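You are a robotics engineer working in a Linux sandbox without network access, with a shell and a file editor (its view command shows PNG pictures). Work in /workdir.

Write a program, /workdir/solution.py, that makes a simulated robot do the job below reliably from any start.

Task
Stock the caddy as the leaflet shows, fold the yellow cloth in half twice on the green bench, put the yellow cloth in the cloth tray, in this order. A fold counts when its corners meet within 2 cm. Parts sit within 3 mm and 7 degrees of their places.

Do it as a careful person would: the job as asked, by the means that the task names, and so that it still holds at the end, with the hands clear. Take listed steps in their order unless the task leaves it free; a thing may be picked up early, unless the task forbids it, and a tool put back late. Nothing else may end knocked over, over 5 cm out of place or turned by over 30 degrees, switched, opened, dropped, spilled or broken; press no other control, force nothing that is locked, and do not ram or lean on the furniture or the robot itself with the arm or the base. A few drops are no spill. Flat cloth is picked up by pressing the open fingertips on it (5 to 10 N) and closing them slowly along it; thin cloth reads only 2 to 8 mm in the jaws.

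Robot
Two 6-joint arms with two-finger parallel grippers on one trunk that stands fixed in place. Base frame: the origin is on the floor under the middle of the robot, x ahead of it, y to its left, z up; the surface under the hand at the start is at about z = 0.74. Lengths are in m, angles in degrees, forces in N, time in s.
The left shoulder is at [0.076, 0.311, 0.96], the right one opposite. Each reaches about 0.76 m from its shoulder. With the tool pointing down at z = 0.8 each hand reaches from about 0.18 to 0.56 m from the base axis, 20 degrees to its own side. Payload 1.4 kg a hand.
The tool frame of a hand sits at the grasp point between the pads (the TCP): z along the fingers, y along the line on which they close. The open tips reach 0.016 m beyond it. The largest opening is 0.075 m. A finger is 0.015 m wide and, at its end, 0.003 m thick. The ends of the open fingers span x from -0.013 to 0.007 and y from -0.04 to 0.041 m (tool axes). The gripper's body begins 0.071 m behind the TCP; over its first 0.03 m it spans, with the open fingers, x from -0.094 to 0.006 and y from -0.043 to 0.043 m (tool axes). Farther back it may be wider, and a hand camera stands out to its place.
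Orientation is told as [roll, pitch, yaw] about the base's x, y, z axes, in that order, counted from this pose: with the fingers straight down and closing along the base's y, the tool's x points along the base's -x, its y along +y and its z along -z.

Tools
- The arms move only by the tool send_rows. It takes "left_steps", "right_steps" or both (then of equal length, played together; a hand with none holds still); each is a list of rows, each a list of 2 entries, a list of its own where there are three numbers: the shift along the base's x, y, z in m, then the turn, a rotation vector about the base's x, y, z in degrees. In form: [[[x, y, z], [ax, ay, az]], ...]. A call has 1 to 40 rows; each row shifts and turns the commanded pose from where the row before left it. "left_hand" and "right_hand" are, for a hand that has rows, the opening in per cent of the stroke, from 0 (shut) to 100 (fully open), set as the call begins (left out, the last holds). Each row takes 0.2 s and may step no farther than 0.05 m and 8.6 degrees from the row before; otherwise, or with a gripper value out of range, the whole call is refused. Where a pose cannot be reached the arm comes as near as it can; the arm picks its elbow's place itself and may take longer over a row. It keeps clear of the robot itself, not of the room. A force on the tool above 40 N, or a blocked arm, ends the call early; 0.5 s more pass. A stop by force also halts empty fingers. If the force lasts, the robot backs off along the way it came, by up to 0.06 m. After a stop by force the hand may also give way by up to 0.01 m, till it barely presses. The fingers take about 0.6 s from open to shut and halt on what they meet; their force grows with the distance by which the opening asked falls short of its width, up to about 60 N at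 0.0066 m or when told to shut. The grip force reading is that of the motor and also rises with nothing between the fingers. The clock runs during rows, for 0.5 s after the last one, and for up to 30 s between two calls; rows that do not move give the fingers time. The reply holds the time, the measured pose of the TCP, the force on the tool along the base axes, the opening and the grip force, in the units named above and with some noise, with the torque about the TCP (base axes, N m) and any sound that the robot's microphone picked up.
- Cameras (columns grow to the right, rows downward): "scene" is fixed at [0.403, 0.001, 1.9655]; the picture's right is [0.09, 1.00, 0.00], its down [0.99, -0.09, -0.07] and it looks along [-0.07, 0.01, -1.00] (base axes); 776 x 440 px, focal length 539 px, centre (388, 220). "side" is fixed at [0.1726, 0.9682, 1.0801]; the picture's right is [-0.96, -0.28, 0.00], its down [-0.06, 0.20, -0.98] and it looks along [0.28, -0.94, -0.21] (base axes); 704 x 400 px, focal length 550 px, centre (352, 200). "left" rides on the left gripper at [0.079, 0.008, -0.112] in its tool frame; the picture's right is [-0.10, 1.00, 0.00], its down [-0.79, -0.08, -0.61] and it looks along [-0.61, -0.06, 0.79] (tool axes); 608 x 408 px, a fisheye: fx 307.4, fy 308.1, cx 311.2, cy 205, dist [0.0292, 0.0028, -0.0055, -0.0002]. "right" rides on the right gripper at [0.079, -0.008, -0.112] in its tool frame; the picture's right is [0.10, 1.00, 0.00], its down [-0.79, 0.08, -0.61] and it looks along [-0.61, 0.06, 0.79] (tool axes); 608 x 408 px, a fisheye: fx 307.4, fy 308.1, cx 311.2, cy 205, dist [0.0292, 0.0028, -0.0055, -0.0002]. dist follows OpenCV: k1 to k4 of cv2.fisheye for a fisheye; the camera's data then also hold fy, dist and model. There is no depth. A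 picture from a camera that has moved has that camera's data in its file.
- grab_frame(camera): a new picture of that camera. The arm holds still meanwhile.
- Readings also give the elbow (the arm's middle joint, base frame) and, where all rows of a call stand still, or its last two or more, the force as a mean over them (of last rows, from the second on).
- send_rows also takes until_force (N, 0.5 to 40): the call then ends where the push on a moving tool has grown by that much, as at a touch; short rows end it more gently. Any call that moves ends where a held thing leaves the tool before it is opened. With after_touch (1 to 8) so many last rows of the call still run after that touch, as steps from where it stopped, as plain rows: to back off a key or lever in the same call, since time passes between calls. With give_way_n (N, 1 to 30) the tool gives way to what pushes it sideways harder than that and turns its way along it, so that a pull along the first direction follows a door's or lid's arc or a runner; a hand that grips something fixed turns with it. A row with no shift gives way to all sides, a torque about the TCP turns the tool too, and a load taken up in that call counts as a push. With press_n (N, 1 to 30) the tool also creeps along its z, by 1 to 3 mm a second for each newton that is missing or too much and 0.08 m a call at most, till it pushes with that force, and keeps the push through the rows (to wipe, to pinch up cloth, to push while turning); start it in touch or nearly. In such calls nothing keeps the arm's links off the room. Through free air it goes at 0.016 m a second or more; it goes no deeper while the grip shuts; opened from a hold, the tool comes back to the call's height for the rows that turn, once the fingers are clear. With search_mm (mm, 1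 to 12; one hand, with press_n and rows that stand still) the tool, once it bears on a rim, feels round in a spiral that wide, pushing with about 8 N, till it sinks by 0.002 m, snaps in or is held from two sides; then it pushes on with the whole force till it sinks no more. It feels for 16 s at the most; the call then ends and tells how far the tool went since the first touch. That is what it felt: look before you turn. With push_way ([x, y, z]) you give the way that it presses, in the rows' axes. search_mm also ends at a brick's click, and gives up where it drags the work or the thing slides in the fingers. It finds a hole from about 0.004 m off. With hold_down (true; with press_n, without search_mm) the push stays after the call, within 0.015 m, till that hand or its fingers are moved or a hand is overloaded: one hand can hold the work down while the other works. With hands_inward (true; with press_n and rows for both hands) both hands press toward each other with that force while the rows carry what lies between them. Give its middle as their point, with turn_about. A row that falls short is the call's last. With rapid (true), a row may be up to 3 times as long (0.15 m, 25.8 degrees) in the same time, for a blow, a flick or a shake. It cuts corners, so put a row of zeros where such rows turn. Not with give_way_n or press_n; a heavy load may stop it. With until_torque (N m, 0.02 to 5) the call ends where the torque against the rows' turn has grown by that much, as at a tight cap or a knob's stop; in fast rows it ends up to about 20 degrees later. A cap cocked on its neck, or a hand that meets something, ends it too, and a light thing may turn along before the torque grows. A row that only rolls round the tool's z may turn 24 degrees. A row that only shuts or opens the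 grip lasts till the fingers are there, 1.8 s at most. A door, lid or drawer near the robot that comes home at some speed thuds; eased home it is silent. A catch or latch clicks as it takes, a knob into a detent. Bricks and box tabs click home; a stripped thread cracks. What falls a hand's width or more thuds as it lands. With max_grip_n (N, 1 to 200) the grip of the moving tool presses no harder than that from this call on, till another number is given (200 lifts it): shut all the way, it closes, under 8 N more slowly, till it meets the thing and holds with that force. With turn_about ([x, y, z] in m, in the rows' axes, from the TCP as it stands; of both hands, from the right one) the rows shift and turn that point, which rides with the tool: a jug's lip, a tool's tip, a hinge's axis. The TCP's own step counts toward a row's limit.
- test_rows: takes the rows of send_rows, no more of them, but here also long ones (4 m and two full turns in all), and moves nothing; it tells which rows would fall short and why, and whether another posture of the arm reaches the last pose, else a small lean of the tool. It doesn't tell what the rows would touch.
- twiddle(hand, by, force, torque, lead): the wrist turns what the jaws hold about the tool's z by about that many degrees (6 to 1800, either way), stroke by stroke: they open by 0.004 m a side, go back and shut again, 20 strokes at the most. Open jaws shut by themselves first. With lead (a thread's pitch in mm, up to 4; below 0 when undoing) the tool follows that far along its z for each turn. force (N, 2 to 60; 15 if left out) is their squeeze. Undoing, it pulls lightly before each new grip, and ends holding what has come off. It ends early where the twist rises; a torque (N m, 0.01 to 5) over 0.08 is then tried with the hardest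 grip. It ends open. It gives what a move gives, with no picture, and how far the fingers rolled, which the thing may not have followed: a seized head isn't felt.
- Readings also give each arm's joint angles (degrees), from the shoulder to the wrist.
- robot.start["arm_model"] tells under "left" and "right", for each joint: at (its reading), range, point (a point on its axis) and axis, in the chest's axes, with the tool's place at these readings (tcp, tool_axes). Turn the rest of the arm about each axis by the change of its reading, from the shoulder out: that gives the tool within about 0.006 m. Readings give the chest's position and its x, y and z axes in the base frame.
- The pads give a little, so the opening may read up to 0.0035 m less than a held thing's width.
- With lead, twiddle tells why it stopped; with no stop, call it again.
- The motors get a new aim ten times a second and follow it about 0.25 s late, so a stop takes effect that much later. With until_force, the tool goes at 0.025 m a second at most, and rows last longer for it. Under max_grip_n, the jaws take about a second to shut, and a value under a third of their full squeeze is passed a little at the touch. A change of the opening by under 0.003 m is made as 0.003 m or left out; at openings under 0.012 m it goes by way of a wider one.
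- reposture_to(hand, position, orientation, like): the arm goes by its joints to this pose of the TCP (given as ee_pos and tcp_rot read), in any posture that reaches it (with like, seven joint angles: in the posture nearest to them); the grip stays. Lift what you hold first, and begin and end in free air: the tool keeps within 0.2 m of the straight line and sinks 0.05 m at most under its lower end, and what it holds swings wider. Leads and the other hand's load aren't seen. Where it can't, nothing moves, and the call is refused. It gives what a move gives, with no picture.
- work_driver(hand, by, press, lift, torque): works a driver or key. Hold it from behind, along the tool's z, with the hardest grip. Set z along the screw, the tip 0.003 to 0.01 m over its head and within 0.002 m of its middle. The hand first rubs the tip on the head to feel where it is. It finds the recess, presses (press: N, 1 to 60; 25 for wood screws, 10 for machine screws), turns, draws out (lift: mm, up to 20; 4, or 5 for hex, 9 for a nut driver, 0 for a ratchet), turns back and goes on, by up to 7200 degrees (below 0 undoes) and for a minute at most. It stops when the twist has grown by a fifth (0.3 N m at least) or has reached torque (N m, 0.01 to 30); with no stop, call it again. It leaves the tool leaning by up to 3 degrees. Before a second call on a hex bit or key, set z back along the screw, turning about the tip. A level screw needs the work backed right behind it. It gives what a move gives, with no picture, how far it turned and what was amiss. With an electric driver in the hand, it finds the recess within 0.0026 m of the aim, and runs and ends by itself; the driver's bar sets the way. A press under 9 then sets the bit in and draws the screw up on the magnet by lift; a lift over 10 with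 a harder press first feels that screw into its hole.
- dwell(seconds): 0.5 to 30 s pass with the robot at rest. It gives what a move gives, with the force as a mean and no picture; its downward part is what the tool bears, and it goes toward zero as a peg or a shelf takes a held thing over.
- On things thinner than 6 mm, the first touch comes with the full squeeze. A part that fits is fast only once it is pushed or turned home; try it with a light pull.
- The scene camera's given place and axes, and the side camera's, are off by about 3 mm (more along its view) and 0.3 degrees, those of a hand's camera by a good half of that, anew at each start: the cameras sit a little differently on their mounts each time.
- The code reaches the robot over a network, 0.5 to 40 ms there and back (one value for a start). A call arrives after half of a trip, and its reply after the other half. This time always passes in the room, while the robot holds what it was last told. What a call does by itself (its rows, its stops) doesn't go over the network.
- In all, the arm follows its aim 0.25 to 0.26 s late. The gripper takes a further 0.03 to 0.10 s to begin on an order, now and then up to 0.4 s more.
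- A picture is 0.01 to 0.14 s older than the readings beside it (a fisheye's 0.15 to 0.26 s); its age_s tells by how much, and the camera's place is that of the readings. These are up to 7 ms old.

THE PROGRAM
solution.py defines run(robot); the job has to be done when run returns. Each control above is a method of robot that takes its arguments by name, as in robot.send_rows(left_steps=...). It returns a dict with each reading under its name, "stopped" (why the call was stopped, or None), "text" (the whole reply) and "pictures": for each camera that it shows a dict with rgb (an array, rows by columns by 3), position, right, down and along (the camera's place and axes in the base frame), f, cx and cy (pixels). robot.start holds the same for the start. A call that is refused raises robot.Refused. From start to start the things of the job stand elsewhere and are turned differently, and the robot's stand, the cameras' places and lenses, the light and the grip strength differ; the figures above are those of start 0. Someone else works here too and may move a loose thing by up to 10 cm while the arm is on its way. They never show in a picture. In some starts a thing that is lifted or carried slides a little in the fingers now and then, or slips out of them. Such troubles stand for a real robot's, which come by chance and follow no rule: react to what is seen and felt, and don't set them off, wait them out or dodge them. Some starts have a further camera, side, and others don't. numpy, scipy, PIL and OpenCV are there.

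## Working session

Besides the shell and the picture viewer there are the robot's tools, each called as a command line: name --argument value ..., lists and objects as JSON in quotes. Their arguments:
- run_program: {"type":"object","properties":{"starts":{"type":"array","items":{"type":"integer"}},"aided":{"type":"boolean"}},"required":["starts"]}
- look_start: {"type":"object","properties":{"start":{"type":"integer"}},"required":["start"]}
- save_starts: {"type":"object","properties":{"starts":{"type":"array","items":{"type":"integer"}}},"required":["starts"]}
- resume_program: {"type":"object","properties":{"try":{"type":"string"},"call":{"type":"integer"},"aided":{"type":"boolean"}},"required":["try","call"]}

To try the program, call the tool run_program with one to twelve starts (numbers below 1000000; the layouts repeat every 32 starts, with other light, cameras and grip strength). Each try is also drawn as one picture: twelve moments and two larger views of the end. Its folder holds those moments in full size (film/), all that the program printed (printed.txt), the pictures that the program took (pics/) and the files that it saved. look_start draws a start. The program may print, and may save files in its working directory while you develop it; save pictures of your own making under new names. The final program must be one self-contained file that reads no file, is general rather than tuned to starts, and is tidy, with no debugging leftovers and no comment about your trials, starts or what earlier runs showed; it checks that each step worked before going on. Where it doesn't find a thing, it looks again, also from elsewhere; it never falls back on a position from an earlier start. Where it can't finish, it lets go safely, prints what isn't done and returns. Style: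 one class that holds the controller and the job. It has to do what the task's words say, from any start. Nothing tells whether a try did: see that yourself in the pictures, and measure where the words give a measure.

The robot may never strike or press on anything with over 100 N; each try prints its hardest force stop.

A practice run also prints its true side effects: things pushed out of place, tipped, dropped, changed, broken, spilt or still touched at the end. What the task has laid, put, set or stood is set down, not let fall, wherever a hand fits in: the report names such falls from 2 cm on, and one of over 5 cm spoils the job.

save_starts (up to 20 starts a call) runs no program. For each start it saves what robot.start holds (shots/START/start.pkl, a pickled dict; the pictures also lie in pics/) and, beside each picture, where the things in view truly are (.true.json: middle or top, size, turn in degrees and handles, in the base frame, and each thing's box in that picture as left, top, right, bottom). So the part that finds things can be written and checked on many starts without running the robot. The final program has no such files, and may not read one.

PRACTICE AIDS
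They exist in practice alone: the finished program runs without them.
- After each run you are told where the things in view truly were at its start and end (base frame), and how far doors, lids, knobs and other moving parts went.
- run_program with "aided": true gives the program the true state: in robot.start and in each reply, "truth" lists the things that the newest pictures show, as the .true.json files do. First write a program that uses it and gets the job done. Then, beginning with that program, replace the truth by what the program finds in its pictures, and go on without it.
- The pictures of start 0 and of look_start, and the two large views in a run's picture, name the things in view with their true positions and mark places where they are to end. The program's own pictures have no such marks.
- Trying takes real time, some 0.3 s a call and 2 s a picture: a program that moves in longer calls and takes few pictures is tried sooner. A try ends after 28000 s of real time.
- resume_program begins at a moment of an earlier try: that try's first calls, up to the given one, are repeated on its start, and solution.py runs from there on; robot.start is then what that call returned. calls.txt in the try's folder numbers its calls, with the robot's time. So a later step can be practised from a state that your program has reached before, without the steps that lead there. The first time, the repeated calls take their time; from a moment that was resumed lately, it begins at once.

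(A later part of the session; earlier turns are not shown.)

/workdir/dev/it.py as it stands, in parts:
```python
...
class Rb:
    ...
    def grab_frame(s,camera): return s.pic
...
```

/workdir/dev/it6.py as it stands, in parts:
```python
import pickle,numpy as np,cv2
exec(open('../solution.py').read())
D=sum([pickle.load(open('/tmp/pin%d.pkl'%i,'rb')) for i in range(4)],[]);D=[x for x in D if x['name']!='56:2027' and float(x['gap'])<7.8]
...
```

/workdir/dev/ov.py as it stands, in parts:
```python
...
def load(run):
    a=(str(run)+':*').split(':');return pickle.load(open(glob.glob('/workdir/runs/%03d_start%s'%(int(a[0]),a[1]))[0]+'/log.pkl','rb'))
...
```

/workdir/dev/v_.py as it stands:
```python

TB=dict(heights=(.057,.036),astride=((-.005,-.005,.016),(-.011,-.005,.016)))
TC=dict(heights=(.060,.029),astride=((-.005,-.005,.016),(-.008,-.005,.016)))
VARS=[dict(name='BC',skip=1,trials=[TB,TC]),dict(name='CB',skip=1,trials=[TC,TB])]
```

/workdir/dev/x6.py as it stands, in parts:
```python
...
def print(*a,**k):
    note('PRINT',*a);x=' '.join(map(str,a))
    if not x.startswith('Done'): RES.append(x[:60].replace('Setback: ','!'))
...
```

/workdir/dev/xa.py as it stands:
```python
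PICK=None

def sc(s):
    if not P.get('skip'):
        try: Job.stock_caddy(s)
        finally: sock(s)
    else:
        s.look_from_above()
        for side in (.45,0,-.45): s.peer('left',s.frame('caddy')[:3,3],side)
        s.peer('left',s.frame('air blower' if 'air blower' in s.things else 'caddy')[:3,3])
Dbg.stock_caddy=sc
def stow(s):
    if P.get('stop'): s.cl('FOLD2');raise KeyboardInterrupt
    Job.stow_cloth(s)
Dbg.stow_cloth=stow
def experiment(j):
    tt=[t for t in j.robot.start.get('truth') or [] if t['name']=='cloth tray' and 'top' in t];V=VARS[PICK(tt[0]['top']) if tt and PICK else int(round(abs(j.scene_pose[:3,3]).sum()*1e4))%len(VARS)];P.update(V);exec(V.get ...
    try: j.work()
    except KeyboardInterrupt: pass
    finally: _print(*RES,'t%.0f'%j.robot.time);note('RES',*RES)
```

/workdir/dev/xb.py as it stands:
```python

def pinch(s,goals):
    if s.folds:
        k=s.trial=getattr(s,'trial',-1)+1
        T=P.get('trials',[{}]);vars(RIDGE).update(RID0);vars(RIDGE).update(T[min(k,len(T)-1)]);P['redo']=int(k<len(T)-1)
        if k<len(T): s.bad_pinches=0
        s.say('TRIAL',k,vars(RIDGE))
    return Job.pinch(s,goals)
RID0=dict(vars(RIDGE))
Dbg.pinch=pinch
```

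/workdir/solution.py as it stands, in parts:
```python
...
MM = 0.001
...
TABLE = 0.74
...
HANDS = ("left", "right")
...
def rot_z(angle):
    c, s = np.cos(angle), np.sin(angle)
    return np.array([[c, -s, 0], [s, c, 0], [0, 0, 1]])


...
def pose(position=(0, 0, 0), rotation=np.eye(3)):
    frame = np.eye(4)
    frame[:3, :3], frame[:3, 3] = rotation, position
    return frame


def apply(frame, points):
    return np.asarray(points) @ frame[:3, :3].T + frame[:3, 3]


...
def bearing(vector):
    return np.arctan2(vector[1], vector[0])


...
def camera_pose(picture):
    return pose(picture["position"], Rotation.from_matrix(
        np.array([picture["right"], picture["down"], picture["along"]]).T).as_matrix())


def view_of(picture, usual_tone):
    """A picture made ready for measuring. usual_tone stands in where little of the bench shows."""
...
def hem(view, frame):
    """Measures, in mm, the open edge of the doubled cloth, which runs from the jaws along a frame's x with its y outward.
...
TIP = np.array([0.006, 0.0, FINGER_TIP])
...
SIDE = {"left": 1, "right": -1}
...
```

```bash
cd /workdir; python - <<'E'
import numpy as np
C={3020:[[0.386, -0.257], [0.38, -0.255], [0.378, -0.257], [0.381, -0.259]],
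3021:[[0.352, -0.404], [0.354, -0.404], [0.35, -0.412], [0.343, -0.409]],
3022:[[0.517, -0.3], [0.504, -0.305], [0.505, -0.306], [0.509, -0.305]],
3023:[[0.554, -0.329], [0.561, -0.329], [0.556, -0.336], [0.547, -0.333]],
3024:[[0.644, -0.482], [0.642, -0.466], [0.623, -0.465], [0.628, -0.476]],
3025:[[0.391, -0.318], [0.402, -0.309], [0.402, -0.313], [0.388, -0.325]],
3026:[[0.469, -0.2], [0.485, -0.23], [0.481, -0.238], [0.46, -0.203]],
3027:[[0.504, -0.231], [0.511, -0.228], [0.508, -0.236], [0.497, -0.234]],
3028:[[0.535, -0.254], [0.56, -0.282], [0.562, -0.296], [0.52, -0.263]],
3029:[[0.553, -0.219], [0.562, -0.22], [0.555, -0.227], [0.537, -0.224]],
3030:[[0.448, -0.364], [0.44, -0.363], [0.441, -0.364], [0.438, -0.371]],
3031:[[0.456, -0.36], [0.462, -0.36], [0.46, -0.368], [0.45, -0.365]]}
for k,c in C.items():
    c=np.array(c)*1000;print(k,round(max(np.linalg.norm(a-b) for a in c for b in c)), 'pairs 0-1 %.0f 3-2 %.0f 0-3 %.0f 1-2 %.0f'%tuple(np.linalg.norm(c[a]-c[b]) for a,b in((0,1),(3,2),(0,3),(1,2))))
E
ls runs/059_start3026 runs/059_start3026/pics | head -30; cat dev/uv.py | head -40
```

```text
3020 8 pairs 0-1 6 3-2 4 0-3 5 1-2 3
3021 12 pairs 0-1 2 3-2 8 0-3 10 1-2 9
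3022 14 pairs 0-1 14 3-2 4 0-3 9 1-2 1
3023 15 pairs 0-1 7 3-2 9 0-3 8 1-2 9
3024 27 pairs 0-1 16 3-2 12 0-3 17 1-2 19
3025 21 pairs 0-1 14 3-2 18 0-3 8 1-2 4
3026 41 pairs 0-1 34 3-2 41 0-3 9 1-2 9
3027 15 pairs 0-1 8 3-2 11 0-3 8 1-2 9
3028 53 pairs 0-1 38 3-2 53 0-3 17 1-2 14
3029 25 pairs 0-1 9 3-2 18 0-3 17 1-2 10
3030 12 pairs 0-1 8 3-2 8 0-3 12 1-2 1
3031 13 pairs 0-1 6 3-2 10 0-3 8 1-2 8
runs/059_start3026:
calls.txt
film
film.png
pics
printed.txt
solution.py

runs/059_start3026/pics:
000_left.json
000_left.png
000_right.json
000_right.png
000_scene.json
000_scene.png
000_side.json
000_side.png
005_scene.json
005_scene.png
008_left.json
008_left.png
010_left.json
010_left.png
014_left.json
014_left.png
016_left.json
016_left.png
018_left.json
018_left.png
021_left.json
import numpy as np
C={3008:([.428,-.437],[[0.421, -0.334], [0.427, -0.336], [0.422, -0.344], [0.414, -0.337]],53),
3009:([.526,-.334],[[0.468, -0.254], [0.455, -0.257], [0.454, -0.26], [0.468, -0.258]],95),
3010:([.417,-.254],[[0.46, -0.162], [0.459, -0.163], [0.454, -0.164], [0.451, -0.16]],113),
3011:([.538,-.252],[[0.47, -0.173], [0.475, -0.174], [0.475, -0.181], [0.468, -0.183]],102),
3012:([.523,-.326],[[0.539, -0.223], [0.56, -0.237], [0.552, -0.233], [0.535, -0.224]],107),
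3013:([.556,-.522],[[0.595, -0.425], [0.599, -0.43], [0.593, -0.433], [0.585, -0.426]],111),
3014:([.408,-.493],[[0.39, -0.394], [0.403, -0.395], [0.401, -0.398], [0.371, -0.395]],64),
3015:([.413,-.317],[[0.463, -0.225], [0.466, -0.23], [0.457, -0.233], [0.454, -0.225]],101),
3016:([.399,-.456],[[0.445, -0.365], [0.448, -0.367], [0.444, -0.37], [0.437, -0.364]],105),
3017:([.367,-.277],[[0.44, -0.204], [0.443, -0.209], [0.433, -0.209], [0.43, -0.2]],82),
3018:([.569,-.421],[[0.589, -0.318], [0.602, -0.325], [0.594, -0.331], [0.574, -0.321]],97),
3019:([.447,-.361],[[0.496, -0.271], [0.492, -0.275], [0.493, -0.28], [0.491, -0.268]],97)}
A=[]
for k,(m,c,t) in C.items():
    c=np.array(c)*1000;m=np.array(m)*1000;d=c.mean(0)-m;a=np.arctan2(d[1],d[0])
    u=np.array([np.cos(a-np.pi/4),np.sin(a-np.pi/4)]);v=np.array([-u[1],u[0]]);e=(c-c.mean(0))[[3,0,1,2]]
    A.append(np.r_[e@u,e@v]);print(k,'u',(e@u).round().astype(int),'v',(e@v).round().astype(int),'askew',round((np.degrees(a)-t+45+45)%90-45))
print(np.median(A,0).round(1))
```

```bash
cd /workdir/runs; for s in 3020 3021 3022 3023 3024 3025 3026 3027 3028 3029 3030 3031; do d=059_start$s; echo $s $(stat -c %y $d/pics/000_left.png | cut -c12-19) $(stat -c %y $d/pics/005_scene.png 2>/dev/null| cut -c12-19) $(stat -c %y $d/film.png | cut -c12-19); done; nproc; sed -n 235,262p 059_start3024/calls.txt | cut -c1-170
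```

```text
3020 00:00:00 00:00:00 00:00:00
3021 00:00:00 00:00:00 00:00:00
3022 00:00:00 00:00:00 00:00:00
3023 00:00:00 00:00:00 00:00:00
3024 00:00:00 00:00:00 00:00:00
3025 00:00:00 00:00:00 00:00:00
3026 00:00:00 00:00:00 00:00:00
3027 00:00:00 00:00:00 00:00:00
3028 00:00:00 00:00:00 00:00:00
3029 00:00:00 00:00:00 00:00:00
3030 00:00:00 00:00:00 00:00:00
3031 00:00:00 00:00:00 00:00:00
2
235 399.2 s send_rows
236 400.6 s send_rows
237 401.7 s send_rows
238 403.0 s send_rows
239 411.4 s send_rows
240 411.4 s grab_frame
241 412.6 s send_rows
242 412.6 s grab_frame
243 415.7 s send_rows
244 422.1 s send_rows
245 427.6 s send_rows
246 431.1 s send_rows
247 433.5 s send_rows
248 435.4 s send_rows
249 443.4 s send_rows
250 443.4 s grab_frame
251 445.0 s send_rows
252 453.6 s send_rows
253 454.9 s send_rows
254 455.0 s grab_frame
255 455.1 s grab_frame
256 456.8 s send_rows
257 456.9 s grab_frame
258 457.0 s grab_frame
259 458.3 s send_rows
260 458.4 s grab_frame
261 458.5 s grab_frame
262 462.0 s send_rows
```

```bash
cd /workdir/dev; cat > m9.py <<'E'
import glob,os,json,numpy as np,cv2
exec(open('../solution.py').read())
t=[]
for s in (3024,3026,3028,3029,3030,3025,3020):
    d='../runs/059_start%d/pics/'%s
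    N=lambda c:sorted(int(os.path.basename(f)[:3]) for f in glob.glob(d+'*_%s.png'%c))
    L,R=N('left'),N('right')[1:]
    for n in L:
        if n>R[0] and not any(0<r-n<=3 for r in R) and n+1 not in L and n+2 not in L:
            im=cv2.imread(d+'%03d_left.png'%n)[60:330,20:590];im=cv2.resize(im,(324,154),interpolation=cv2.INTER_AREA)
            cv2.putText(im,'%d:%d'%(s,n),(2,12),0,.45,(255,255,255));t.append(im)
while len(t)%4:t.append(t[0]*0)
cv2.imwrite('m3.png',np.vstack([np.hstack(t[i:i+4]) for i in range(0,len(t),4)]))
E
OMP_NUM_THREADS=1 python m9.py
```

```text
(no output)
```

View /workdir/dev/m3.png

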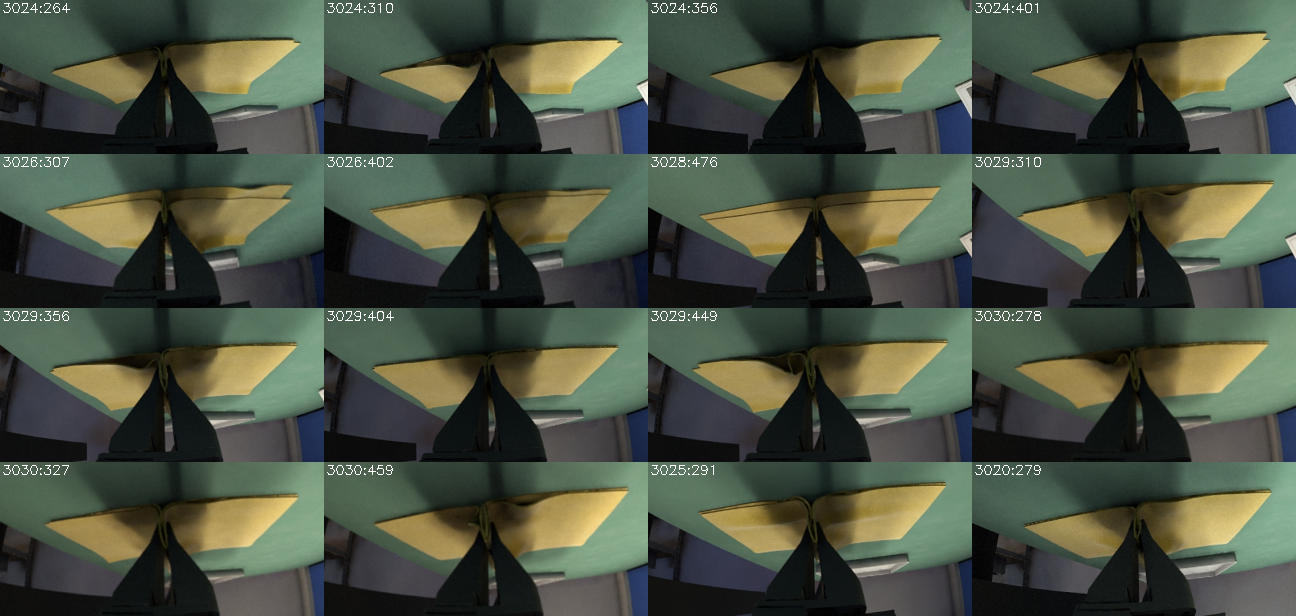

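```bash
cd /workdir/dev; cat > m8.py <<'E'
import glob,os,json,numpy as np,cv2
rows=[]
for s in (3026,3028,3024,3029):
    d='../runs/059_start%d/pics/'%s
    N=lambda c:sorted(int(os.path.basename(f)[:3]) for f in glob.glob(d+'*_%s.png'%c))
    L,R=N('left'),N('right')[1:]
    P=[n for n in L if n>R[0] and any(0<r-n<=1 for r in R)]
    G=[n for i,n in enumerate(P) if i==0 or n-P[i-1]>12]
    print(s,G);t=[]
    for n in G[1:5]:
        im=cv2.imread(d+'%03d_left.png'%n)[40:330,20:590];im=cv2.resize(im,(324,165),interpolation=cv2.INTER_AREA)
        cv2.putText(im,'%d:%d'%(s,n),(2,12),0,.45,(255,255,255));t.append(im)
    while len(t)<4:t.append(t[0]*0)
    rows.append(np.hstack(t))
cv2.imwrite('m3.png',np.vstack(rows))
E
OMP_NUM_THREADS=1 python m8.py
```

```text
3026 [201, 242, 288, 334, 381]
3028 [325, 365, 413, 457, 501, 543, 585, 627]
3024 [202, 244, 291, 337, 382]
3029 [203, 244, 291, 337, 383, 430, 475, 518]
```

View /workdir/dev/m3.png

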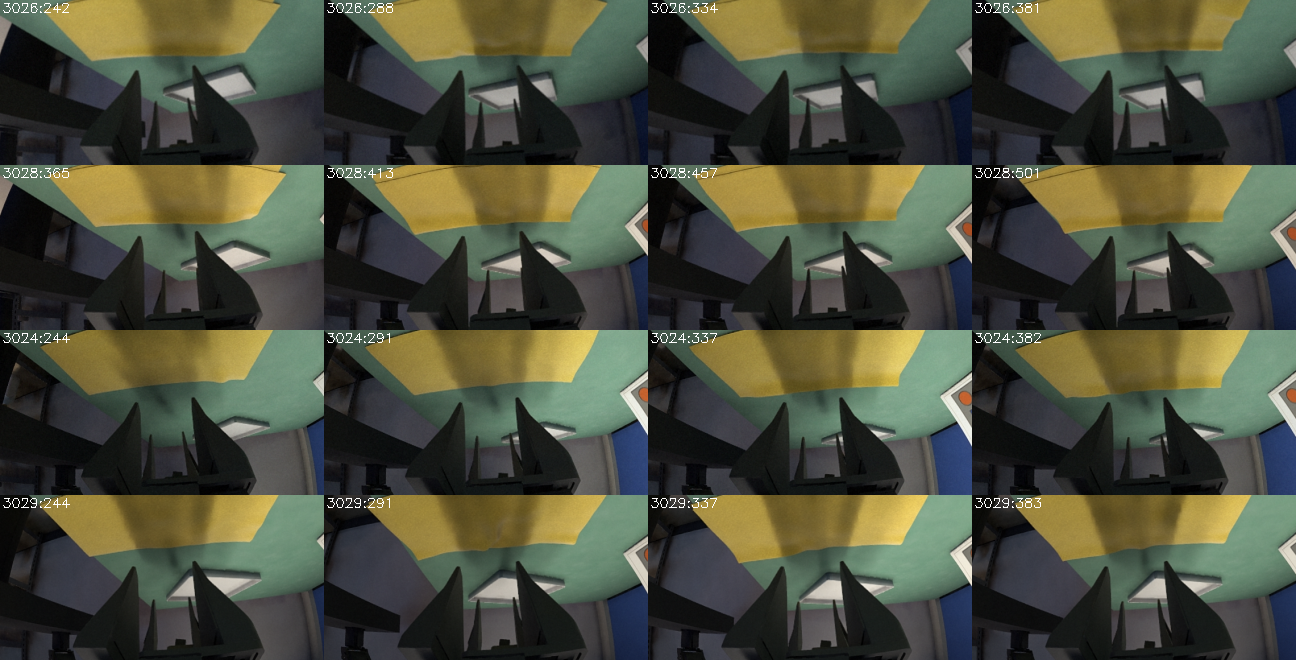

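```bash
cd /workdir/dev; sed -i 's/G=\[n for i,n in enumerate(P) if i==0 or n-P\[i-1\]>12\]/G=[n for i,n in enumerate(P) if i==len(P)-1 or P[i+1]-n>12]/; s/\[40:330,20:590\]/[20:310,20:590]/' m8.py; OMP_NUM_THREADS=1 python m8.py
```

```text
3026 [208, 248, 294, 340, 387]
3028 [331, 371, 419, 463, 507, 549, 591, 633]
3024 [208, 250, 297, 343, 388]
3029 [210, 250, 297, 343, 389, 436, 481, 524]
```

View /workdir/dev/m3.png

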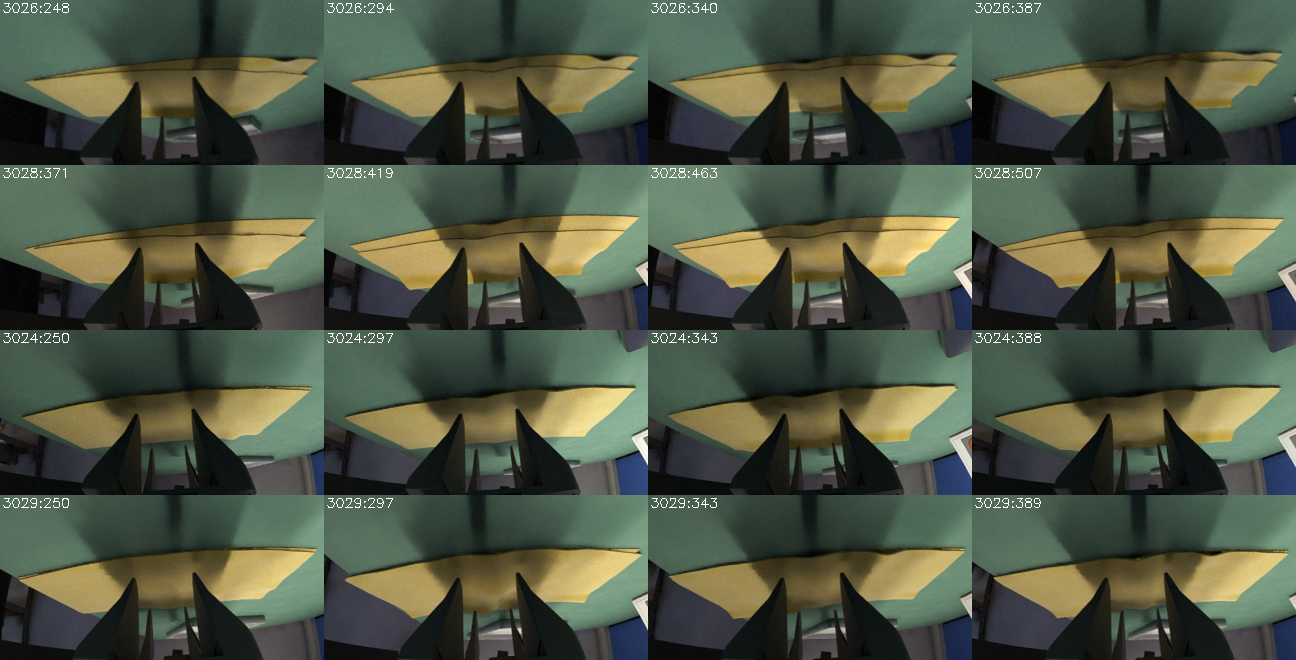

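```bash
cd /workdir/dev; cat > m7.py <<'E'
import glob,os,json,numpy as np,cv2
rows=[]
for s,a,b in ((3026,208,248),(3028,331,371),(3024,208,250)):
    d='../runs/059_start%d/pics/'%s
    N=lambda c:sorted(int(os.path.basename(f)[:3]) for f in glob.glob(d+'*_%s.png'%c))
    S=N('scene');pre=[n for n in S if n<a][-2:];post=[n for n in S if a<n<b][:1];print(s,[n for n in S if a-45<n<b]);t=[]
    for n in pre+post:
        im=cv2.imread(d+'%03d_scene.png'%n)[130:370,240:500];cv2.putText(im,'%d:%d'%(s,n),(2,12),0,.45,(255,255,255));t.append(im)
    for c,n in (('left',a),('right',a+1)):
        t.append(cv2.resize(cv2.imread(d+'%03d_%s.png'%(n,c))[0:408,60:560],(260,240),interpolation=cv2.INTER_AREA))
    rows.append(np.hstack(t))
cv2.imwrite('m3.png',np.vstack(rows))
E
OMP_NUM_THREADS=1 python m7.py
```

```text
3026 [184, 186, 197, 227, 229, 238]
3028 [307, 311, 321, 350, 352, 361]
3024 [184, 188, 199, 229, 231, 240]
```

View /workdir/dev/m3.png

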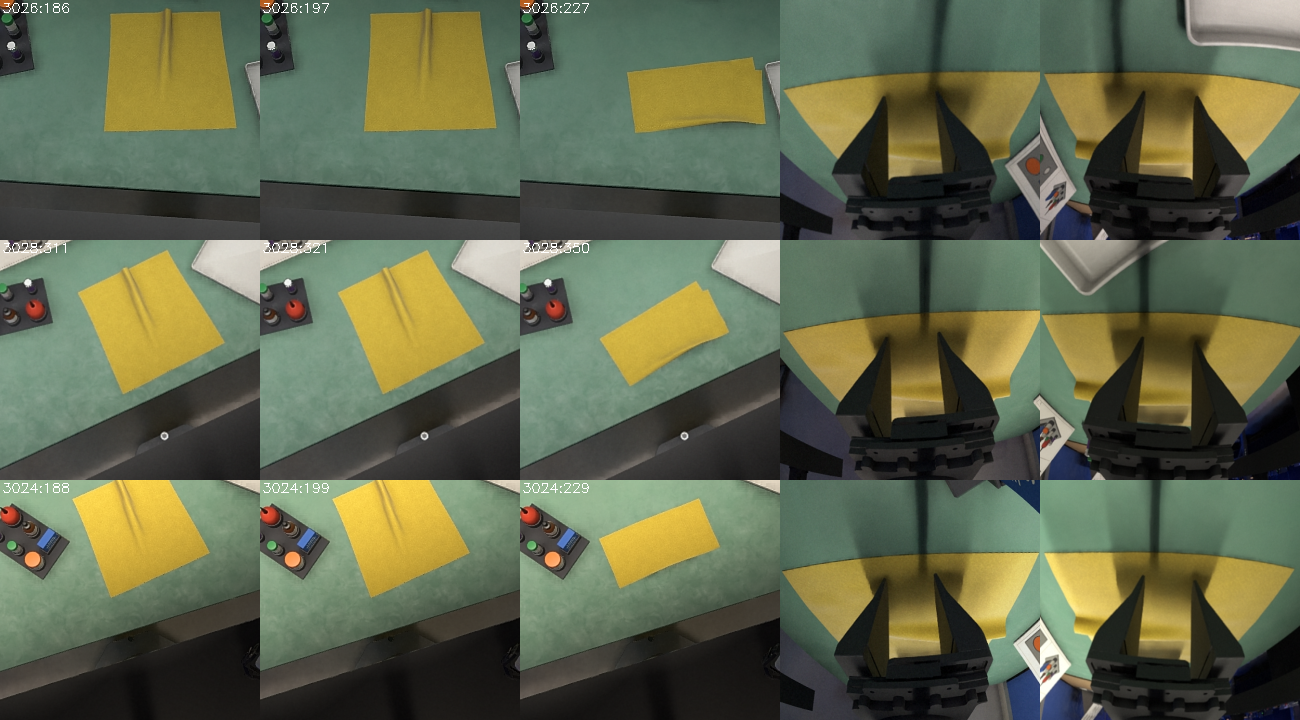

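```bash
cd /workdir/dev; grep -n "def cl" -A22 dbg.py x6.py xa.py xb.py v_.py | cut -c1-230 | head -70; ls ../runs | tail -62 | head -40 | tr '\n' ' '; d=$(ls -d ../runs/057_* | head -1); ls $d | head -20; grep -n -m12 -E "pinched|PINCH|SPANS" $d/printed.txt | cut -c1-260
```

```text
x6.py:3:def cl(j,tag,*cams):
x6.py-4-    if cams:
x6.py-5-        for c in (cams if tag in('pinched','undone','arch','seed','grown') else cams[:1] if SHOW else ()): j.robot.grab_frame(camera=c)
x6.py-6-    t=j.robot.truth.get('yellow cloth')
x6.py-7-    if t is None: return
x6.py-8-    c=np.array(t['own_corners'])*1000
x6.py-9-    ex=[]
x6.py-10-    if tag in('touch','pinched','raised'):
x6.py-11-        for h in HANDS if j.folds<2 else cams:
x6.py-12-            tip=apply(j.frame(h),TIP)*1000;y=j.frame(h)[:3,1]
x6.py-13-            ex+=[h[0],tip.round().astype(int).tolist(),'roll %.1f'%(y[2]/DEG),'d',((c-tip)@y).round().astype(int).tolist()]
x6.py-14-    j.say('CLOTH',tag,c.round().astype(int).tolist(),*ex,'top',t.get('top_z'))
x6.py-15-    r=lambda v:v.round().astype(int).tolist()
x6.py-16-    ctr=np.array(t['centre'])*1000
x6.py-17-    if tag=='survey' and j.folds==1:
x6.py-18-        R=rot_z(bearing(ctr-c.mean(0)));note('F1',r((c[0]-c[3])@R),r((c[1]-c[2])@R))
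x6.py-19-    if tag in('FOLD2','TRAY','LAUNCH'): RES.append('%s %d'%(tag,max(norm(a-b) for a in c for b in c)))
x6.py-20-    if j.folds==2 or tag=='FOLD2':
x6.py-21-        R=rot_z(bearing(ctr-c.mean(0))+np.pi/4)
x6.py-22-        note('  S',tag,[r((x-c.mean(0))@R) for x in c],round(max(norm(a-b) for a in c for b in c)),'top',t.get('top_z'))
x6.py-23-    return c
x6.py-24-Dbg.cl=cl
x6.py-25-def wrapm(name):
054_start995 054_start999 055_start1058 055_start1059 055_start1063 055_start1085 055_start1090 055_start1091 055_start1095 055_start1117 055_start1122 055_start1123 055_start1127 055_start1149 056_start2016 056_start2017 056_start2020 056_start2021 056_start2022 056_start2024 056_start2025 056_start2026 056_start2027 056_start2028 056_start2029 056_start2030 057_start1154 057_start1155 057_start1159 057_start1162 057_start1181 057_start1187 057_start1191 057_start1194 057_start1213 057_start1218 057_start1219 057_start1245 058_start3008 058_start3009 calls.txt
film
film.png
log.pkl
log.txt
pics
printed.txt
solution.py
```

```bash
cd /workdir/dev; cat dbg.py | cut -c1-220 | head -60; d=../runs/057_start1154; grep -nE "pinched|PINCH|SIGHT|touch|F1" $d/log.txt | cut -c1-250 | head -24; python - <<'E'
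import pickle
L=pickle.load(open('../runs/057_start1154/log.pkl','rb'));print(type(L),len(L));x=L[-1] if isinstance(L,list) else L
print({k:(type(v),getattr(v,'shape','')) for k,v in x.items()} if isinstance(x,dict) else [ (type(v),getattr(v,'shape','')) for v in x])
E
```

```text
import pickle,time,traceback
np.set_printoptions(precision=1,suppress=True,linewidth=220)
TN={'caddy':'caddy','tray':'cloth tray','tissue pack':'blue tissue pack','dropper bottle':'dropper bottle','air blower':'red air blower','finger cot jar':'finger cot jar','swab tube':'swab tube','inspection torch':'purpl
LOG=[]
_print=print
def note(*a): LOG.append(' '.join(map(str,a)))
def print(*a,**k): note('PRINT',*a);_print(*[str(x)[:150] for x in a])
class Tap:
    def __init__(s,robot): s.r=robot;s.start=robot.start;s.Refused=robot.Refused;s.log=[('start',{},robot.start)];s.truth={};s.time=0;s.n=0
    def __getattr__(s,k):
        def f(**kw):
            r=getattr(s.r,k)(**kw);s.log.append((k,kw,r));s.time=r.get('time',s.time);s.n+=1
            for t in r.get('truth') or []:
                if t['name']!='cloth tray' or 'top' in t: s.truth[t['name']]=t
            if k!='test_rows':
                ex=[l for l in r['text'].split('\n') if k!='grab_frame' and (not l.startswith(('left_','right_','chest','time','left joints','right joints')))]
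                if ex or r['stopped']: note('    TEXT',k,r['stopped'],ex)
            return r
        return f
class Dbg(Job):
    def say(s,*a): note('[%d %.0f]'%(s.robot.n,s.robot.time),*a)
    def accept(s,name,f):
        Job.accept(s,name,f)
        if f is not None: s.notes.append('%s%s %.2f/%.2f/%.1f'%(name[:3],'' if name in s.view.seen else '!',f.edges,f.quality,f.surprise))
    notes=[]
    def look(s,camera):
        s.notes=[];t=time.time();r=Job.look(s,camera);s.say('look',camera,'%.1fs'%(time.time()-t),'; '.join(s.notes))
        s.robot.log.append(('state',dict(camera=camera,eye=s.eye(camera),frames={n:s.frame(n) for n in [*HANDS,*s.things]},seen=r,leaflet=s.leaflet,gap={h:s.arms[h].gap for h in HANDS},parents={n:t.parent for n,t in s.th
    def find(s,name,*a,**k):
        s.notes=[];r=Job.find(s,name,*a,**k);s.say('find',name,a,k,r,s.frame(name)[:3,3]*1000 if r else '',s.notes);return r
    def follow(s,paths,**kw):
        Job.follow(s,paths,**kw)
        if VERBOSE: s.say('  move',*['%s %s err %s'%(h,s.frame(h)[:3,3]*1000,(s.frame(h)[:3,3]-forward(h,p[-1])[:3,3])*1000) for h,p in paths.items()])
    def terr(s,n):
        t=s.robot.truth.get(TN[n])
        if t is None: return None
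        return (apply(s.frame(n),KINDS[n].height/2*UP)-t.get('centre',t.get('top')))*1000
VERBOSE=False
def run(robot):
    tap=Tap(robot);j=Dbg(tap)
    try: experiment(j)
    except Exception as e: note(traceback.format_exc());_print('EXC',repr(e)[:200])
    finally: pickle.dump(tap.log,open('log.pkl','wb'));open('log.txt','w').write('\n'.join(LOG)+'\n')
17:[14 26] SIGHT scene 8 [ 288.5 -110.6] [ 590.3 -101.9] [599.7 164.7] [298.4 190.1]
19:[16 29] SIGHT right 4 [ 286.7 -110.9] [ 588.6 -103.2] [597.7 164.2] [297.4 190.2]
21:[18 31] SIGHT right 6 [ 286.7 -109. ] [ 586.  -101.9] [595.9 164.5] [297.3 190.6]
23:[20 33] SIGHT right 5 [ 286.4 -108.7] [ 585.9 -101.4] [595.8 163.9] [297.2 190.9]
25:[22 35] SIGHT right 5 [ 285.8 -108.3] [ 585.  -101.1] [595.2 164.1] [297.  190.6]
27:[24 40] SIGHT scene 8 [ 285.7 -107.3] [ 586.1 -101.6] [596.9 164.5] [296.4 191.6]
32:[32 69] SIGHT scene 8 [ 292.7 -111.7] [ 586.2 -101.3] [597.3 166.3] [296.4 191.9]
37:[36 83] SIGHT left 5 [ 292.6 -111.7] [ 586.1 -101.4] [597.  166.5] [296.9 191.2]
39:[37 83] SIGHT right 5 [ 293.2 -111.8] [ 585.1 -100.7] [596.8 166.5] [296.7 191.2]
41:[39 85] SIGHT left 4 [ 293.5 -112. ] [ 585.5 -101.1] [597.3 165.1] [296.8 190.7]
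43:[40 85] SIGHT right 4 [ 293.6 -111.9] [ 585.4 -101. ] [597.3 165.1] [296.8 190.7]
45:[42 86] SIGHT left 4 [ 293.6 -111.9] [ 585.4 -101. ] [597.  164.9] [296.8 190.5]
47:[43 86] SIGHT right 4 [ 293.7 -111.6] [ 585.4 -101.3] [597.  164.9] [296.8 190.5]
48:[45 91] CLOTH touch [[302, 186, 741], [294, -111, 741], [585, -112, 741], [598, 168, 741]] l [449, 172, 742] roll -0.0 d [-147, -153, 138, 149] r [439, -100, 739] roll 0.4 d [145, 144, -147, -151] top 0.758
52:[49 100] PINCH left soft 2.7 firm 2.0 [ 1.3 -0.1 -0.6] right soft 2.7 firm 2.0 [-1.9 -1.4 -0.3]
53:[51 100] CLOTH pinched [[317, 187, 741], [311, -110, 741], [569, -118, 741], [582, 181, 741]] l [447, 174, 744] roll -0.4 d [-130, -132, 126, 135] r [441, -102, 745] roll 0.3 d [132, 129, -129, -133] top 0.758
57:[61 124] SIGHT scene 8 [350.  209.4] [344.8 -86.9] [495.1 -92.9] [501.8 208.9]
60:[63 126] SIGHT scene 8 [350.  209.4] [345.  -86.8] [495.5 -92.9] [501.7 208.9]
62:F1 [0, 0, -2] [-3, -1, -2]
66:[71 155] SIGHT scene 8 [287.9 -21.5] [581.5 -46.7] [601.6 101. ] [299.4 127.1]
68:F1 [0, 0, -2] [-2, -1, -2]
73:[75 166] SIGHT left 7 [291.  -19.6] [580.4 -44.3] [602.7 101.2] [298.8 124.8]
75:[76 166] SIGHT right 7 [292.9 -21. ] [579.5 -43.7] [602.4 100.8] [298.9 125.7]
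77:[78 168] SIGHT left 8 [293.8 -20.6] [579.1 -42.1] [602.4  99.6] [298.4 124.8]
<class 'list'> 232
[(<class 'str'>, ''), (<class 'dict'>, ''), (<class 'dict'>, '')]
```

```bash
cd /workdir/dev; cat > h1.py <<'E'
import glob,pickle,sys,numpy as np,cv2
exec(open('../solution.py').read())
for d in sorted(glob.glob('../runs/05[4567]_start*'))[int(sys.argv[1])::2]:
    try: L=pickle.load(open(d+'/log.pkl','rb'))
    except Exception: continue
    st={};pic={};got={}
    for i,(k,kw,r) in enumerate(L):
        if k=='grab_frame':
            c=kw['camera'];pic[c]=r['pictures'][c]
            if c=='left' and len(st)==3 and i+2<len(L) and L[i+1][0]=='grab_frame' and L[i+1][1]['camera']=='right' and L[i+2][0]=='send_rows' and r['left_finger_gap']<.01:
                got={'left':pic['left'],'right':L[i+1][2]['pictures']['right']};break
        if k=='state': st[kw['camera']]=(kw,camera_pose(pic[kw['camera']]))
    if not got: continue
    E={h:st[h][0]['eye']@inv(st[h][1])@camera_pose(got[h]) for h in HANDS}
    tip={h:apply(E[h]@inv(st[h][0]['eye'])@st[h][0]['frames'][h],TIP) for h in HANDS}
    R=rot_z(bearing(tip['left']-tip['right'])-np.pi/2);s=''
    for h in HANDS:
        v=view_of(got[h],np.array([-0.2,-0.18,4.6],np.float32));v=view_of(got[h],v.tone);v.pose=E[h]
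        f=pose(np.r_[tip[h][:2],TABLE+2*MM],R)
        a,b=[hem(v,f@np.diag([w,SIDE[h],1,1])).reach for w in(-1,1)];s+=' %s %4d%4d d%4d'%(h[0],a,b,b-a)
    f1=[l.strip() for l in open(d+'/log.txt') if l.startswith('F1')][:1]
    print(d[8:],s,f1,flush=True)
E
export OMP_NUM_THREADS=1; (timeout 70 python h1.py 0 > /tmp/h0.txt 2>&1 & timeout 70 python h1.py 1 > /tmp/h1.txt 2>&1; wait); cat /tmp/h0.txt /tmp/h1.txt | sort | cut -c1-130
```

```text
                                                                                                                                  
                                                                                                                                  
    if c=='left' and len(st)==3 and i+2<len(L) and L[i+1][0]=='grab_frame' and L[i+1][1]['camera']=='right' and L[i+2][0]=='send_r
    if c=='left' and len(st)==3 and i+2<len(L) and L[i+1][0]=='grab_frame' and L[i+1][1]['camera']=='right' and L[i+2][0]=='send_r
  File "/workdir/dev/h1.py", line 10, in <module>
  File "/workdir/dev/h1.py", line 10, in <module>
KeyError: 'left_finger_gap'
KeyError: 'left_finger_gap'
Traceback (most recent call last):
Traceback (most recent call last):
```

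```bash
cd /workdir/dev; sed -i "s/ and r\['left_finger_gap'\]<.01//" h1.py; export OMP_NUM_THREADS=1; (timeout 70 python h1.py 0 > /tmp/h0.txt 2>&1 & timeout 70 python h1.py 1 > /tmp/h1.txt 2>&1; wait); cat /tmp/h0.txt /tmp/h1.txt | sort | cut -c1-130
```

```text
054_start1021  l  134 138 d   4 r  136 132 d  -4 ['F1 [1, 0, -1] [-2, -1, -2]']
054_start1026  l  134 135 d   1 r  133 128 d  -5 ['F1 [-3, 1, -1] [-3, 1, -2]']
054_start1027  l  134 136 d   2 r  130 139 d   9 ['F1 [-3, 3, -1] [0, 4, -2]']
054_start1031  l  136 136 d   0 r  135 135 d   0 ['F1 [0, 0, -2] [-3, -1, -2]']
054_start1053  l  135 138 d   3 r  136 134 d  -2 ['F1 [-2, 2, -1] [-4, 2, -2]']
054_start962  l  135 134 d  -1 r  134 130 d  -4 ['F1 [-3, 2, -1] [-5, 0, -2]']
054_start963  l  135 134 d  -1 r  131 138 d   7 ['F1 [-2, 2, -1] [0, 3, -2]']
054_start967  l  134 134 d   0 r  133 134 d   1 ['F1 [-2, 2, -1] [-1, 2, -2]']
054_start989  l  135 136 d   1 r  134 132 d  -2 ['F1 [-2, 1, -1] [-4, 2, -2]']
054_start994  l   83 134 d  51 r  133 130 d  -3 ['F1 [-2, 2, -1] [-2, 2, -1]']
054_start995  l  136 132 d  -4 r  133 136 d   3 ['F1 [-4, 2, -1] [-1, 3, -2]']
054_start999  l  135 135 d   0 r  131 135 d   4 ['F1 [-4, 2, -1] [-2, 2, -2]']
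055_start1058  l  136 133 d  -3 r  131 130 d  -1 ['F1 [-2, 1, -1] [-2, 0, -2]']
055_start1059  l  135 136 d   1 r  130 137 d   7 ['F1 [-2, 2, -1] [-2, 2, -2]']
055_start1085  l  136  80 d -56 r  133 131 d  -2 ['F1 [1, 0, -2] [-2, 0, -2]']
055_start1090  l  136 135 d  -1 r  133 129 d  -4 ['F1 [-2, 0, -2] [-2, 0, -2]']
055_start1091  l  135 134 d  -1 r  130 136 d   6 ['F1 [-2, 1, -1] [-1, 2, -2]']
055_start1095  l  137 134 d  -3 r  134 133 d  -1 ['F1 [-4, 3, -1] [-2, 3, -2]']
055_start1117  l  134  80 d -54 r  134 133 d  -1 ['F1 [-2, 2, -1] [-2, 2, -2]']
055_start1122  l   97 123 d  26 r  134 115 d -19 ['F1 [-2, 2, -1] [-3, 1, -2]']
055_start1123  l  136 134 d  -2 r  134 134 d   0 ['F1 [-1, 0, -2] [-2, 2, -4]']
055_start1127  l  134 133 d  -1 r  134 133 d  -1 ['F1 [-2, 0, -1] [-2, 1, -2]']
055_start1149  l  136  80 d -56 r  137 132 d  -5 ['F1 [-2, 2, -1] [-2, 2, -2]']
056_start2016  l  137 134 d  -3 r  128 132 d   4 ['F1 [-3, 1, -1] [0, 2, -2]']
056_start2017  l  134 134 d   0 r  140 128 d -12 ['F1 [1, 0, -2] [-2, 1, -2]']
056_start2020  l  134 133 d  -1 r  133 136 d   3 ['F1 [-3, 3, -1] [-2, 2, -2]']
056_start2021  l  137 135 d  -2 r  137 132 d  -5 ['F1 [0, -1, -2] [-2, 1, -2]']
056_start2022  l  140 138 d  -2 r  137 128 d  -9 ['F1 [1, 0, -2] [-1, 0, -2]']
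056_start2024  l  136 134 d  -2 r  135 134 d  -1 ['F1 [-2, 2, -1] [-2, 2, -2]']
056_start2025  l  134 136 d   2 r  132 131 d  -1 ['F1 [-2, 1, -1] [-3, 0, -2]']
056_start2026  l  138 135 d  -3 r  135 134 d  -1 ['F1 [-1, 0, -2] [-4, -1, -2]']
056_start2027  l  137 134 d  -3 r  120 118 d  -2 ['F1 [0, -16, -2] [-35, -16, -1]']
056_start2028  l  134 129 d  -5 r  127 129 d   2 ['F1 [2, -1, -1] [-3, 0, -1]']
056_start2029  l  136 136 d   0 r  136 135 d  -1 ['F1 [0, 1, -1] [-2, 1, -2]']
056_start2030  l  137 138 d   1 r  134 132 d  -2 ['F1 [-2, 2, -1] [-4, 1, -2]']
057_start1154  l  135 135 d   0 r  135 126 d  -9 ['F1 [0, 0, -2] [-3, -1, -2]']
057_start1155  l  139 133 d  -6 r  130 131 d   1 ['F1 [-2, 2, -1] [-4, 1, -2]']
057_start1159  l  135 134 d  -1 r  133 134 d   1 ['F1 [0, 0, -2] [-4, 0, -2]']
057_start1162  l  140 135 d  -5 r  136 133 d  -3 ['F1 [-1, 0, -2] [-2, 0, -2]']
057_start1181  l  135 137 d   2 r  136 132 d  -4 ['F1 [-2, 1, -1] [-3, 0, -2]']
057_start1187  l  134 136 d   2 r  133 137 d   4 ['F1 [0, 0, -2] [-2, 2, -4]']
057_start1191  l  136 135 d  -1 r  136 133 d  -3 ['F1 [-3, 1, -1] [-2, 2, -2]']
057_start1194  l  140 134 d  -6 r  135 133 d  -2 ['F1 [-1, 1, -1] [-3, 0, -2]']
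057_start1213  l  136  80 d -56 r  137 129 d  -8 ['F1 [1, 1, -2] [-2, 1, -2]']
057_start1218  l  136 133 d  -3 r  135 124 d -11 ['F1 [-4, 2, -1] [-2, 1, -2]']
057_start1219  l  137 136 d  -1 r  132 134 d   2 ['F1 [-1, 1, -1] [0, 4, -2]']
057_start1245  l  137  99 d -38 r  135 131 d  -4 ['F1 [1, -1, -2] [-2, 0, -2]']
```

```bash
cd /workdir/runs; for d in 05[0-7]_start*; do [ -f $d/log.txt ] || continue; p=$(awk '/^F1/{exit} /PINCH/{print $5,$7,"|",$0}' $d/log.txt | sed -E 's/.*PINCH left soft ([0-9.]+) firm ([0-9.]+).*right soft ([0-9.]+) firm ([0-9.]+).*/L \1 \2 R \3 \4/' | tr '\n' ';'); [ -n "$p" ] && echo "$p $(grep -m1 '^F1' $d/log.txt) $d"; done | awk '{m=($2>$5)?$2:$5; print m,$0}' | sort -rn | head -16; grep -E "CLOTH|PINCH" 056_start2027/log.txt | head -12 | cut -c1-260; python - <<'E'
import pickle,cv2,numpy as np
L=pickle.load(open('056_start2027/log.pkl','rb'))
for i,(k,kw,r) in enumerate(L):
    if k=='grab_frame' and kw['camera']=='left' and L[i+1][0]=='grab_frame' and L[i+2][0]=='send_rows':
        cv2.imwrite('../dev/m3.png',np.hstack([r['pictures']['left']['rgb'],L[i+1][2]['pictures']['right']['rgb']])[...,::-1]);break
E
```

```text
2.9 L 2.9 2.0 R 2.6 2.0; F1 [-2, 2, -1] [-2, 2, -1] 054_start994
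2.8 L 2.8 2.8 R 2.4 2.4; F1 [1, 0, -2] [-2, 0, -2] 055_start1085
2.8 L 2.8 2.2 R 2.4 2.4; F1 [-3, 3, -1] [-2, 2, -2] 056_start2020
2.8 L 2.8 2.0 R 2.4 2.4; F1 [-1, 1, -1] [0, 4, -2] 057_start1219
2.8 L 2.8 1.9 R 2.8 2.2; F1 [-2, 1, -1] [-1, 2, -2] 055_start1091
2.8 L 2.8 1.9 R 2.8 2.2; F1 [-2, 0, -1] [-2, 1, -2] 055_start1127
2.8 L 2.5 2.5 R 2.8 2.2; F1 [0, -1, -2] [-2, 1, -2] 056_start2021
2.8 L 2.4 2.4 R 2.8 2.2; F1 [-1, 1, -1] [-3, 0, -2] 057_start1194
2.8 L 2.4 2.4 R 2.8 2.1; F1 [-2, 2, -1] [0, 3, -2] 054_start963
2.8 L 2.4 2.4 R 2.8 2.0; F1 [1, -1, -2] [-2, 0, -2] 057_start1245
2.8 L 2.3 2.3 R 2.8 2.3; F1 [1, 1, -2] [-2, 1, -2] 057_start1213
2.8 L 2.3 2.3 R 2.8 2.1; F1 [-3, 2, -1] [-5, 0, -2] 054_start962
2.8 L 2.2 2.2 R 2.8 2.0; F1 [-2, 0, -2] [-2, 0, -2] 055_start1090
2.7 L 2.7 2.7 R 2.7 2.1; F1 [0, -16, -2] [-35, -16, -1] 056_start2027
2.7 L 2.7 2.7 R 2.7 2.0; F1 [1, 0, -2] [-2, 1, -2] 056_start2017
2.7 L 2.7 2.1 R 2.7 2.7; F1 [-2, 2, -1] [-2, 2, -2] 055_start1149
[171 235] CLOTH survey [[244, 96, 741], [198, -196, 741], [492, -227, 741], [535, 37, 741]] top 0.765
[179 265] CLOTH survey [[279, 139, 741], [212, -150, 741], [474, -224, 741], [564, 59, 741]] top 0.755
[192 285] CLOTH touch [[279, 139, 741], [212, -149, 741], [474, -224, 741], [564, 59, 741]] l [420, 87, 742] roll 0.1 d [-149, -137, 135, 147] r [344, -174, 741] roll 0.5 d [146, 134, -139, -150] top 0.755
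[193 290] CLOTH tent [[292, 141, 741], [210, -145, 741], [460, -221, 741], [548, 66, 741]] top 0.755
[194 291] CLOTH eased [[292, 141, 741], [211, -145, 741], [462, -219, 741], [548, 66, 741]] top 0.758
[195 294] CLOTH soft [[292, 142, 741], [211, -145, 741], [457, -221, 741], [548, 64, 741]] top 0.759
[196 294] PINCH left soft 2.7 firm 2.7 [ 1.1 -0.3 -0.6] right soft 2.7 firm 2.1 [0.7 0.4 0.1]
[198 294] CLOTH pinched [[292, 142, 741], [211, -145, 741], [457, -221, 741], [548, 64, 741]] l [418, 91, 746] roll -0.5 d [-135, -139, 118, 132] r [344, -177, 746] roll 0.2 d [134, 137, -121, -133] top 0.759
[201 301] CLOTH lifted [[625, 75, 768], [540, -207, 745], [550, -227, 783], [625, 61, 771]] top 0.914
[203 308] CLOTH laid [[561, 93, 741], [499, -199, 742], [461, -205, 743], [557, 78, 743]] top 0.759
[211 324] CLOTH survey [[562, 93, 741], [500, -199, 742], [462, -205, 743], [558, 78, 743]] top 0.755
[219 355] CLOTH survey [[261, 69, 741], [557, 33, 742], [566, -4, 743], [276, 66, 743]] top 0.755
```

View /workdir/dev/m3.png

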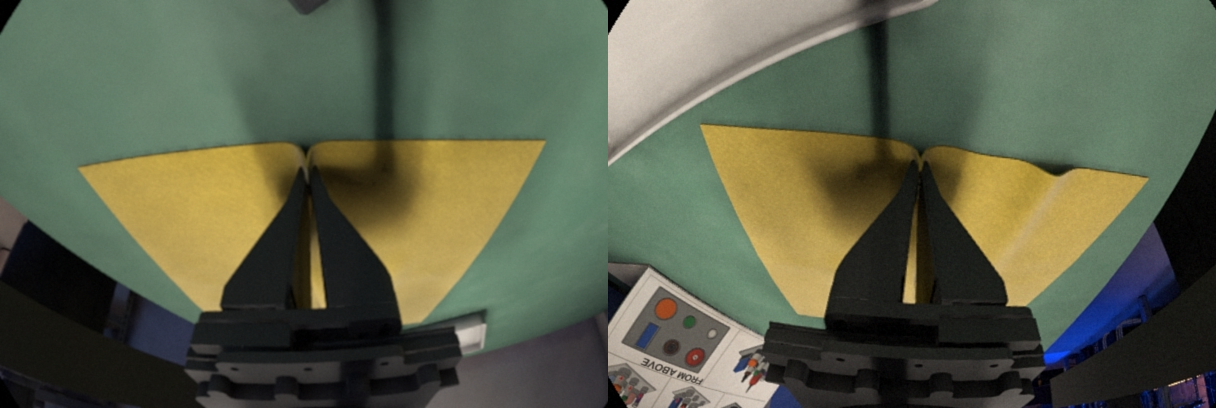

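```bash
cd /workdir; awk '$1>=198 && $1<=228' runs/059_start3026/calls.txt | tr '\n' ';'; cp solution.py dev/sol_059.py; cat > solution.py <<'E'
import pickle
def run(robot):
    out=[]
    for c in ("scene","left","right"):
        r=robot.grab_frame(camera=c);out.append(r["pictures"][c]["rgb"])
        for t in r.get("truth") or []:
            if t["name"]=="yellow cloth": print(c,t.get("own_corners"))
    print({k:v for k,v in robot.start.items() if k.endswith(("ee_pos","gap"))})
E
```

```text
198 291.3 s send_rows;199 297.3 s send_rows;200 301.0 s send_rows;201 304.3 s send_rows;202 308.3 s send_rows;203 310.2 s send_rows;204 316.9 s send_rows;205 316.9 s grab_frame;206 318.6 s send_rows;207 327.2 s send_rows;208 328.3 s send_rows;209 328.4 s grab_frame;210 328.5 s grab_frame;211 330.1 s send_rows;212 330.1 s grab_frame;213 330.3 s grab_frame;214 331.8 s send_rows;215 331.8 s grab_frame;216 331.9 s grab_frame;217 335.6 s send_rows;218 337.1 s send_rows;219 344.9 s send_rows;220 346.4 s send_rows;221 349.1 s send_rows;222 350.0 s send_rows;223 351.9 s send_rows;224 353.3 s send_rows;225 358.0 s send_rows;226 358.9 s send_rows;227 360.2 s send_rows;228 361.6 s send_rows;
```

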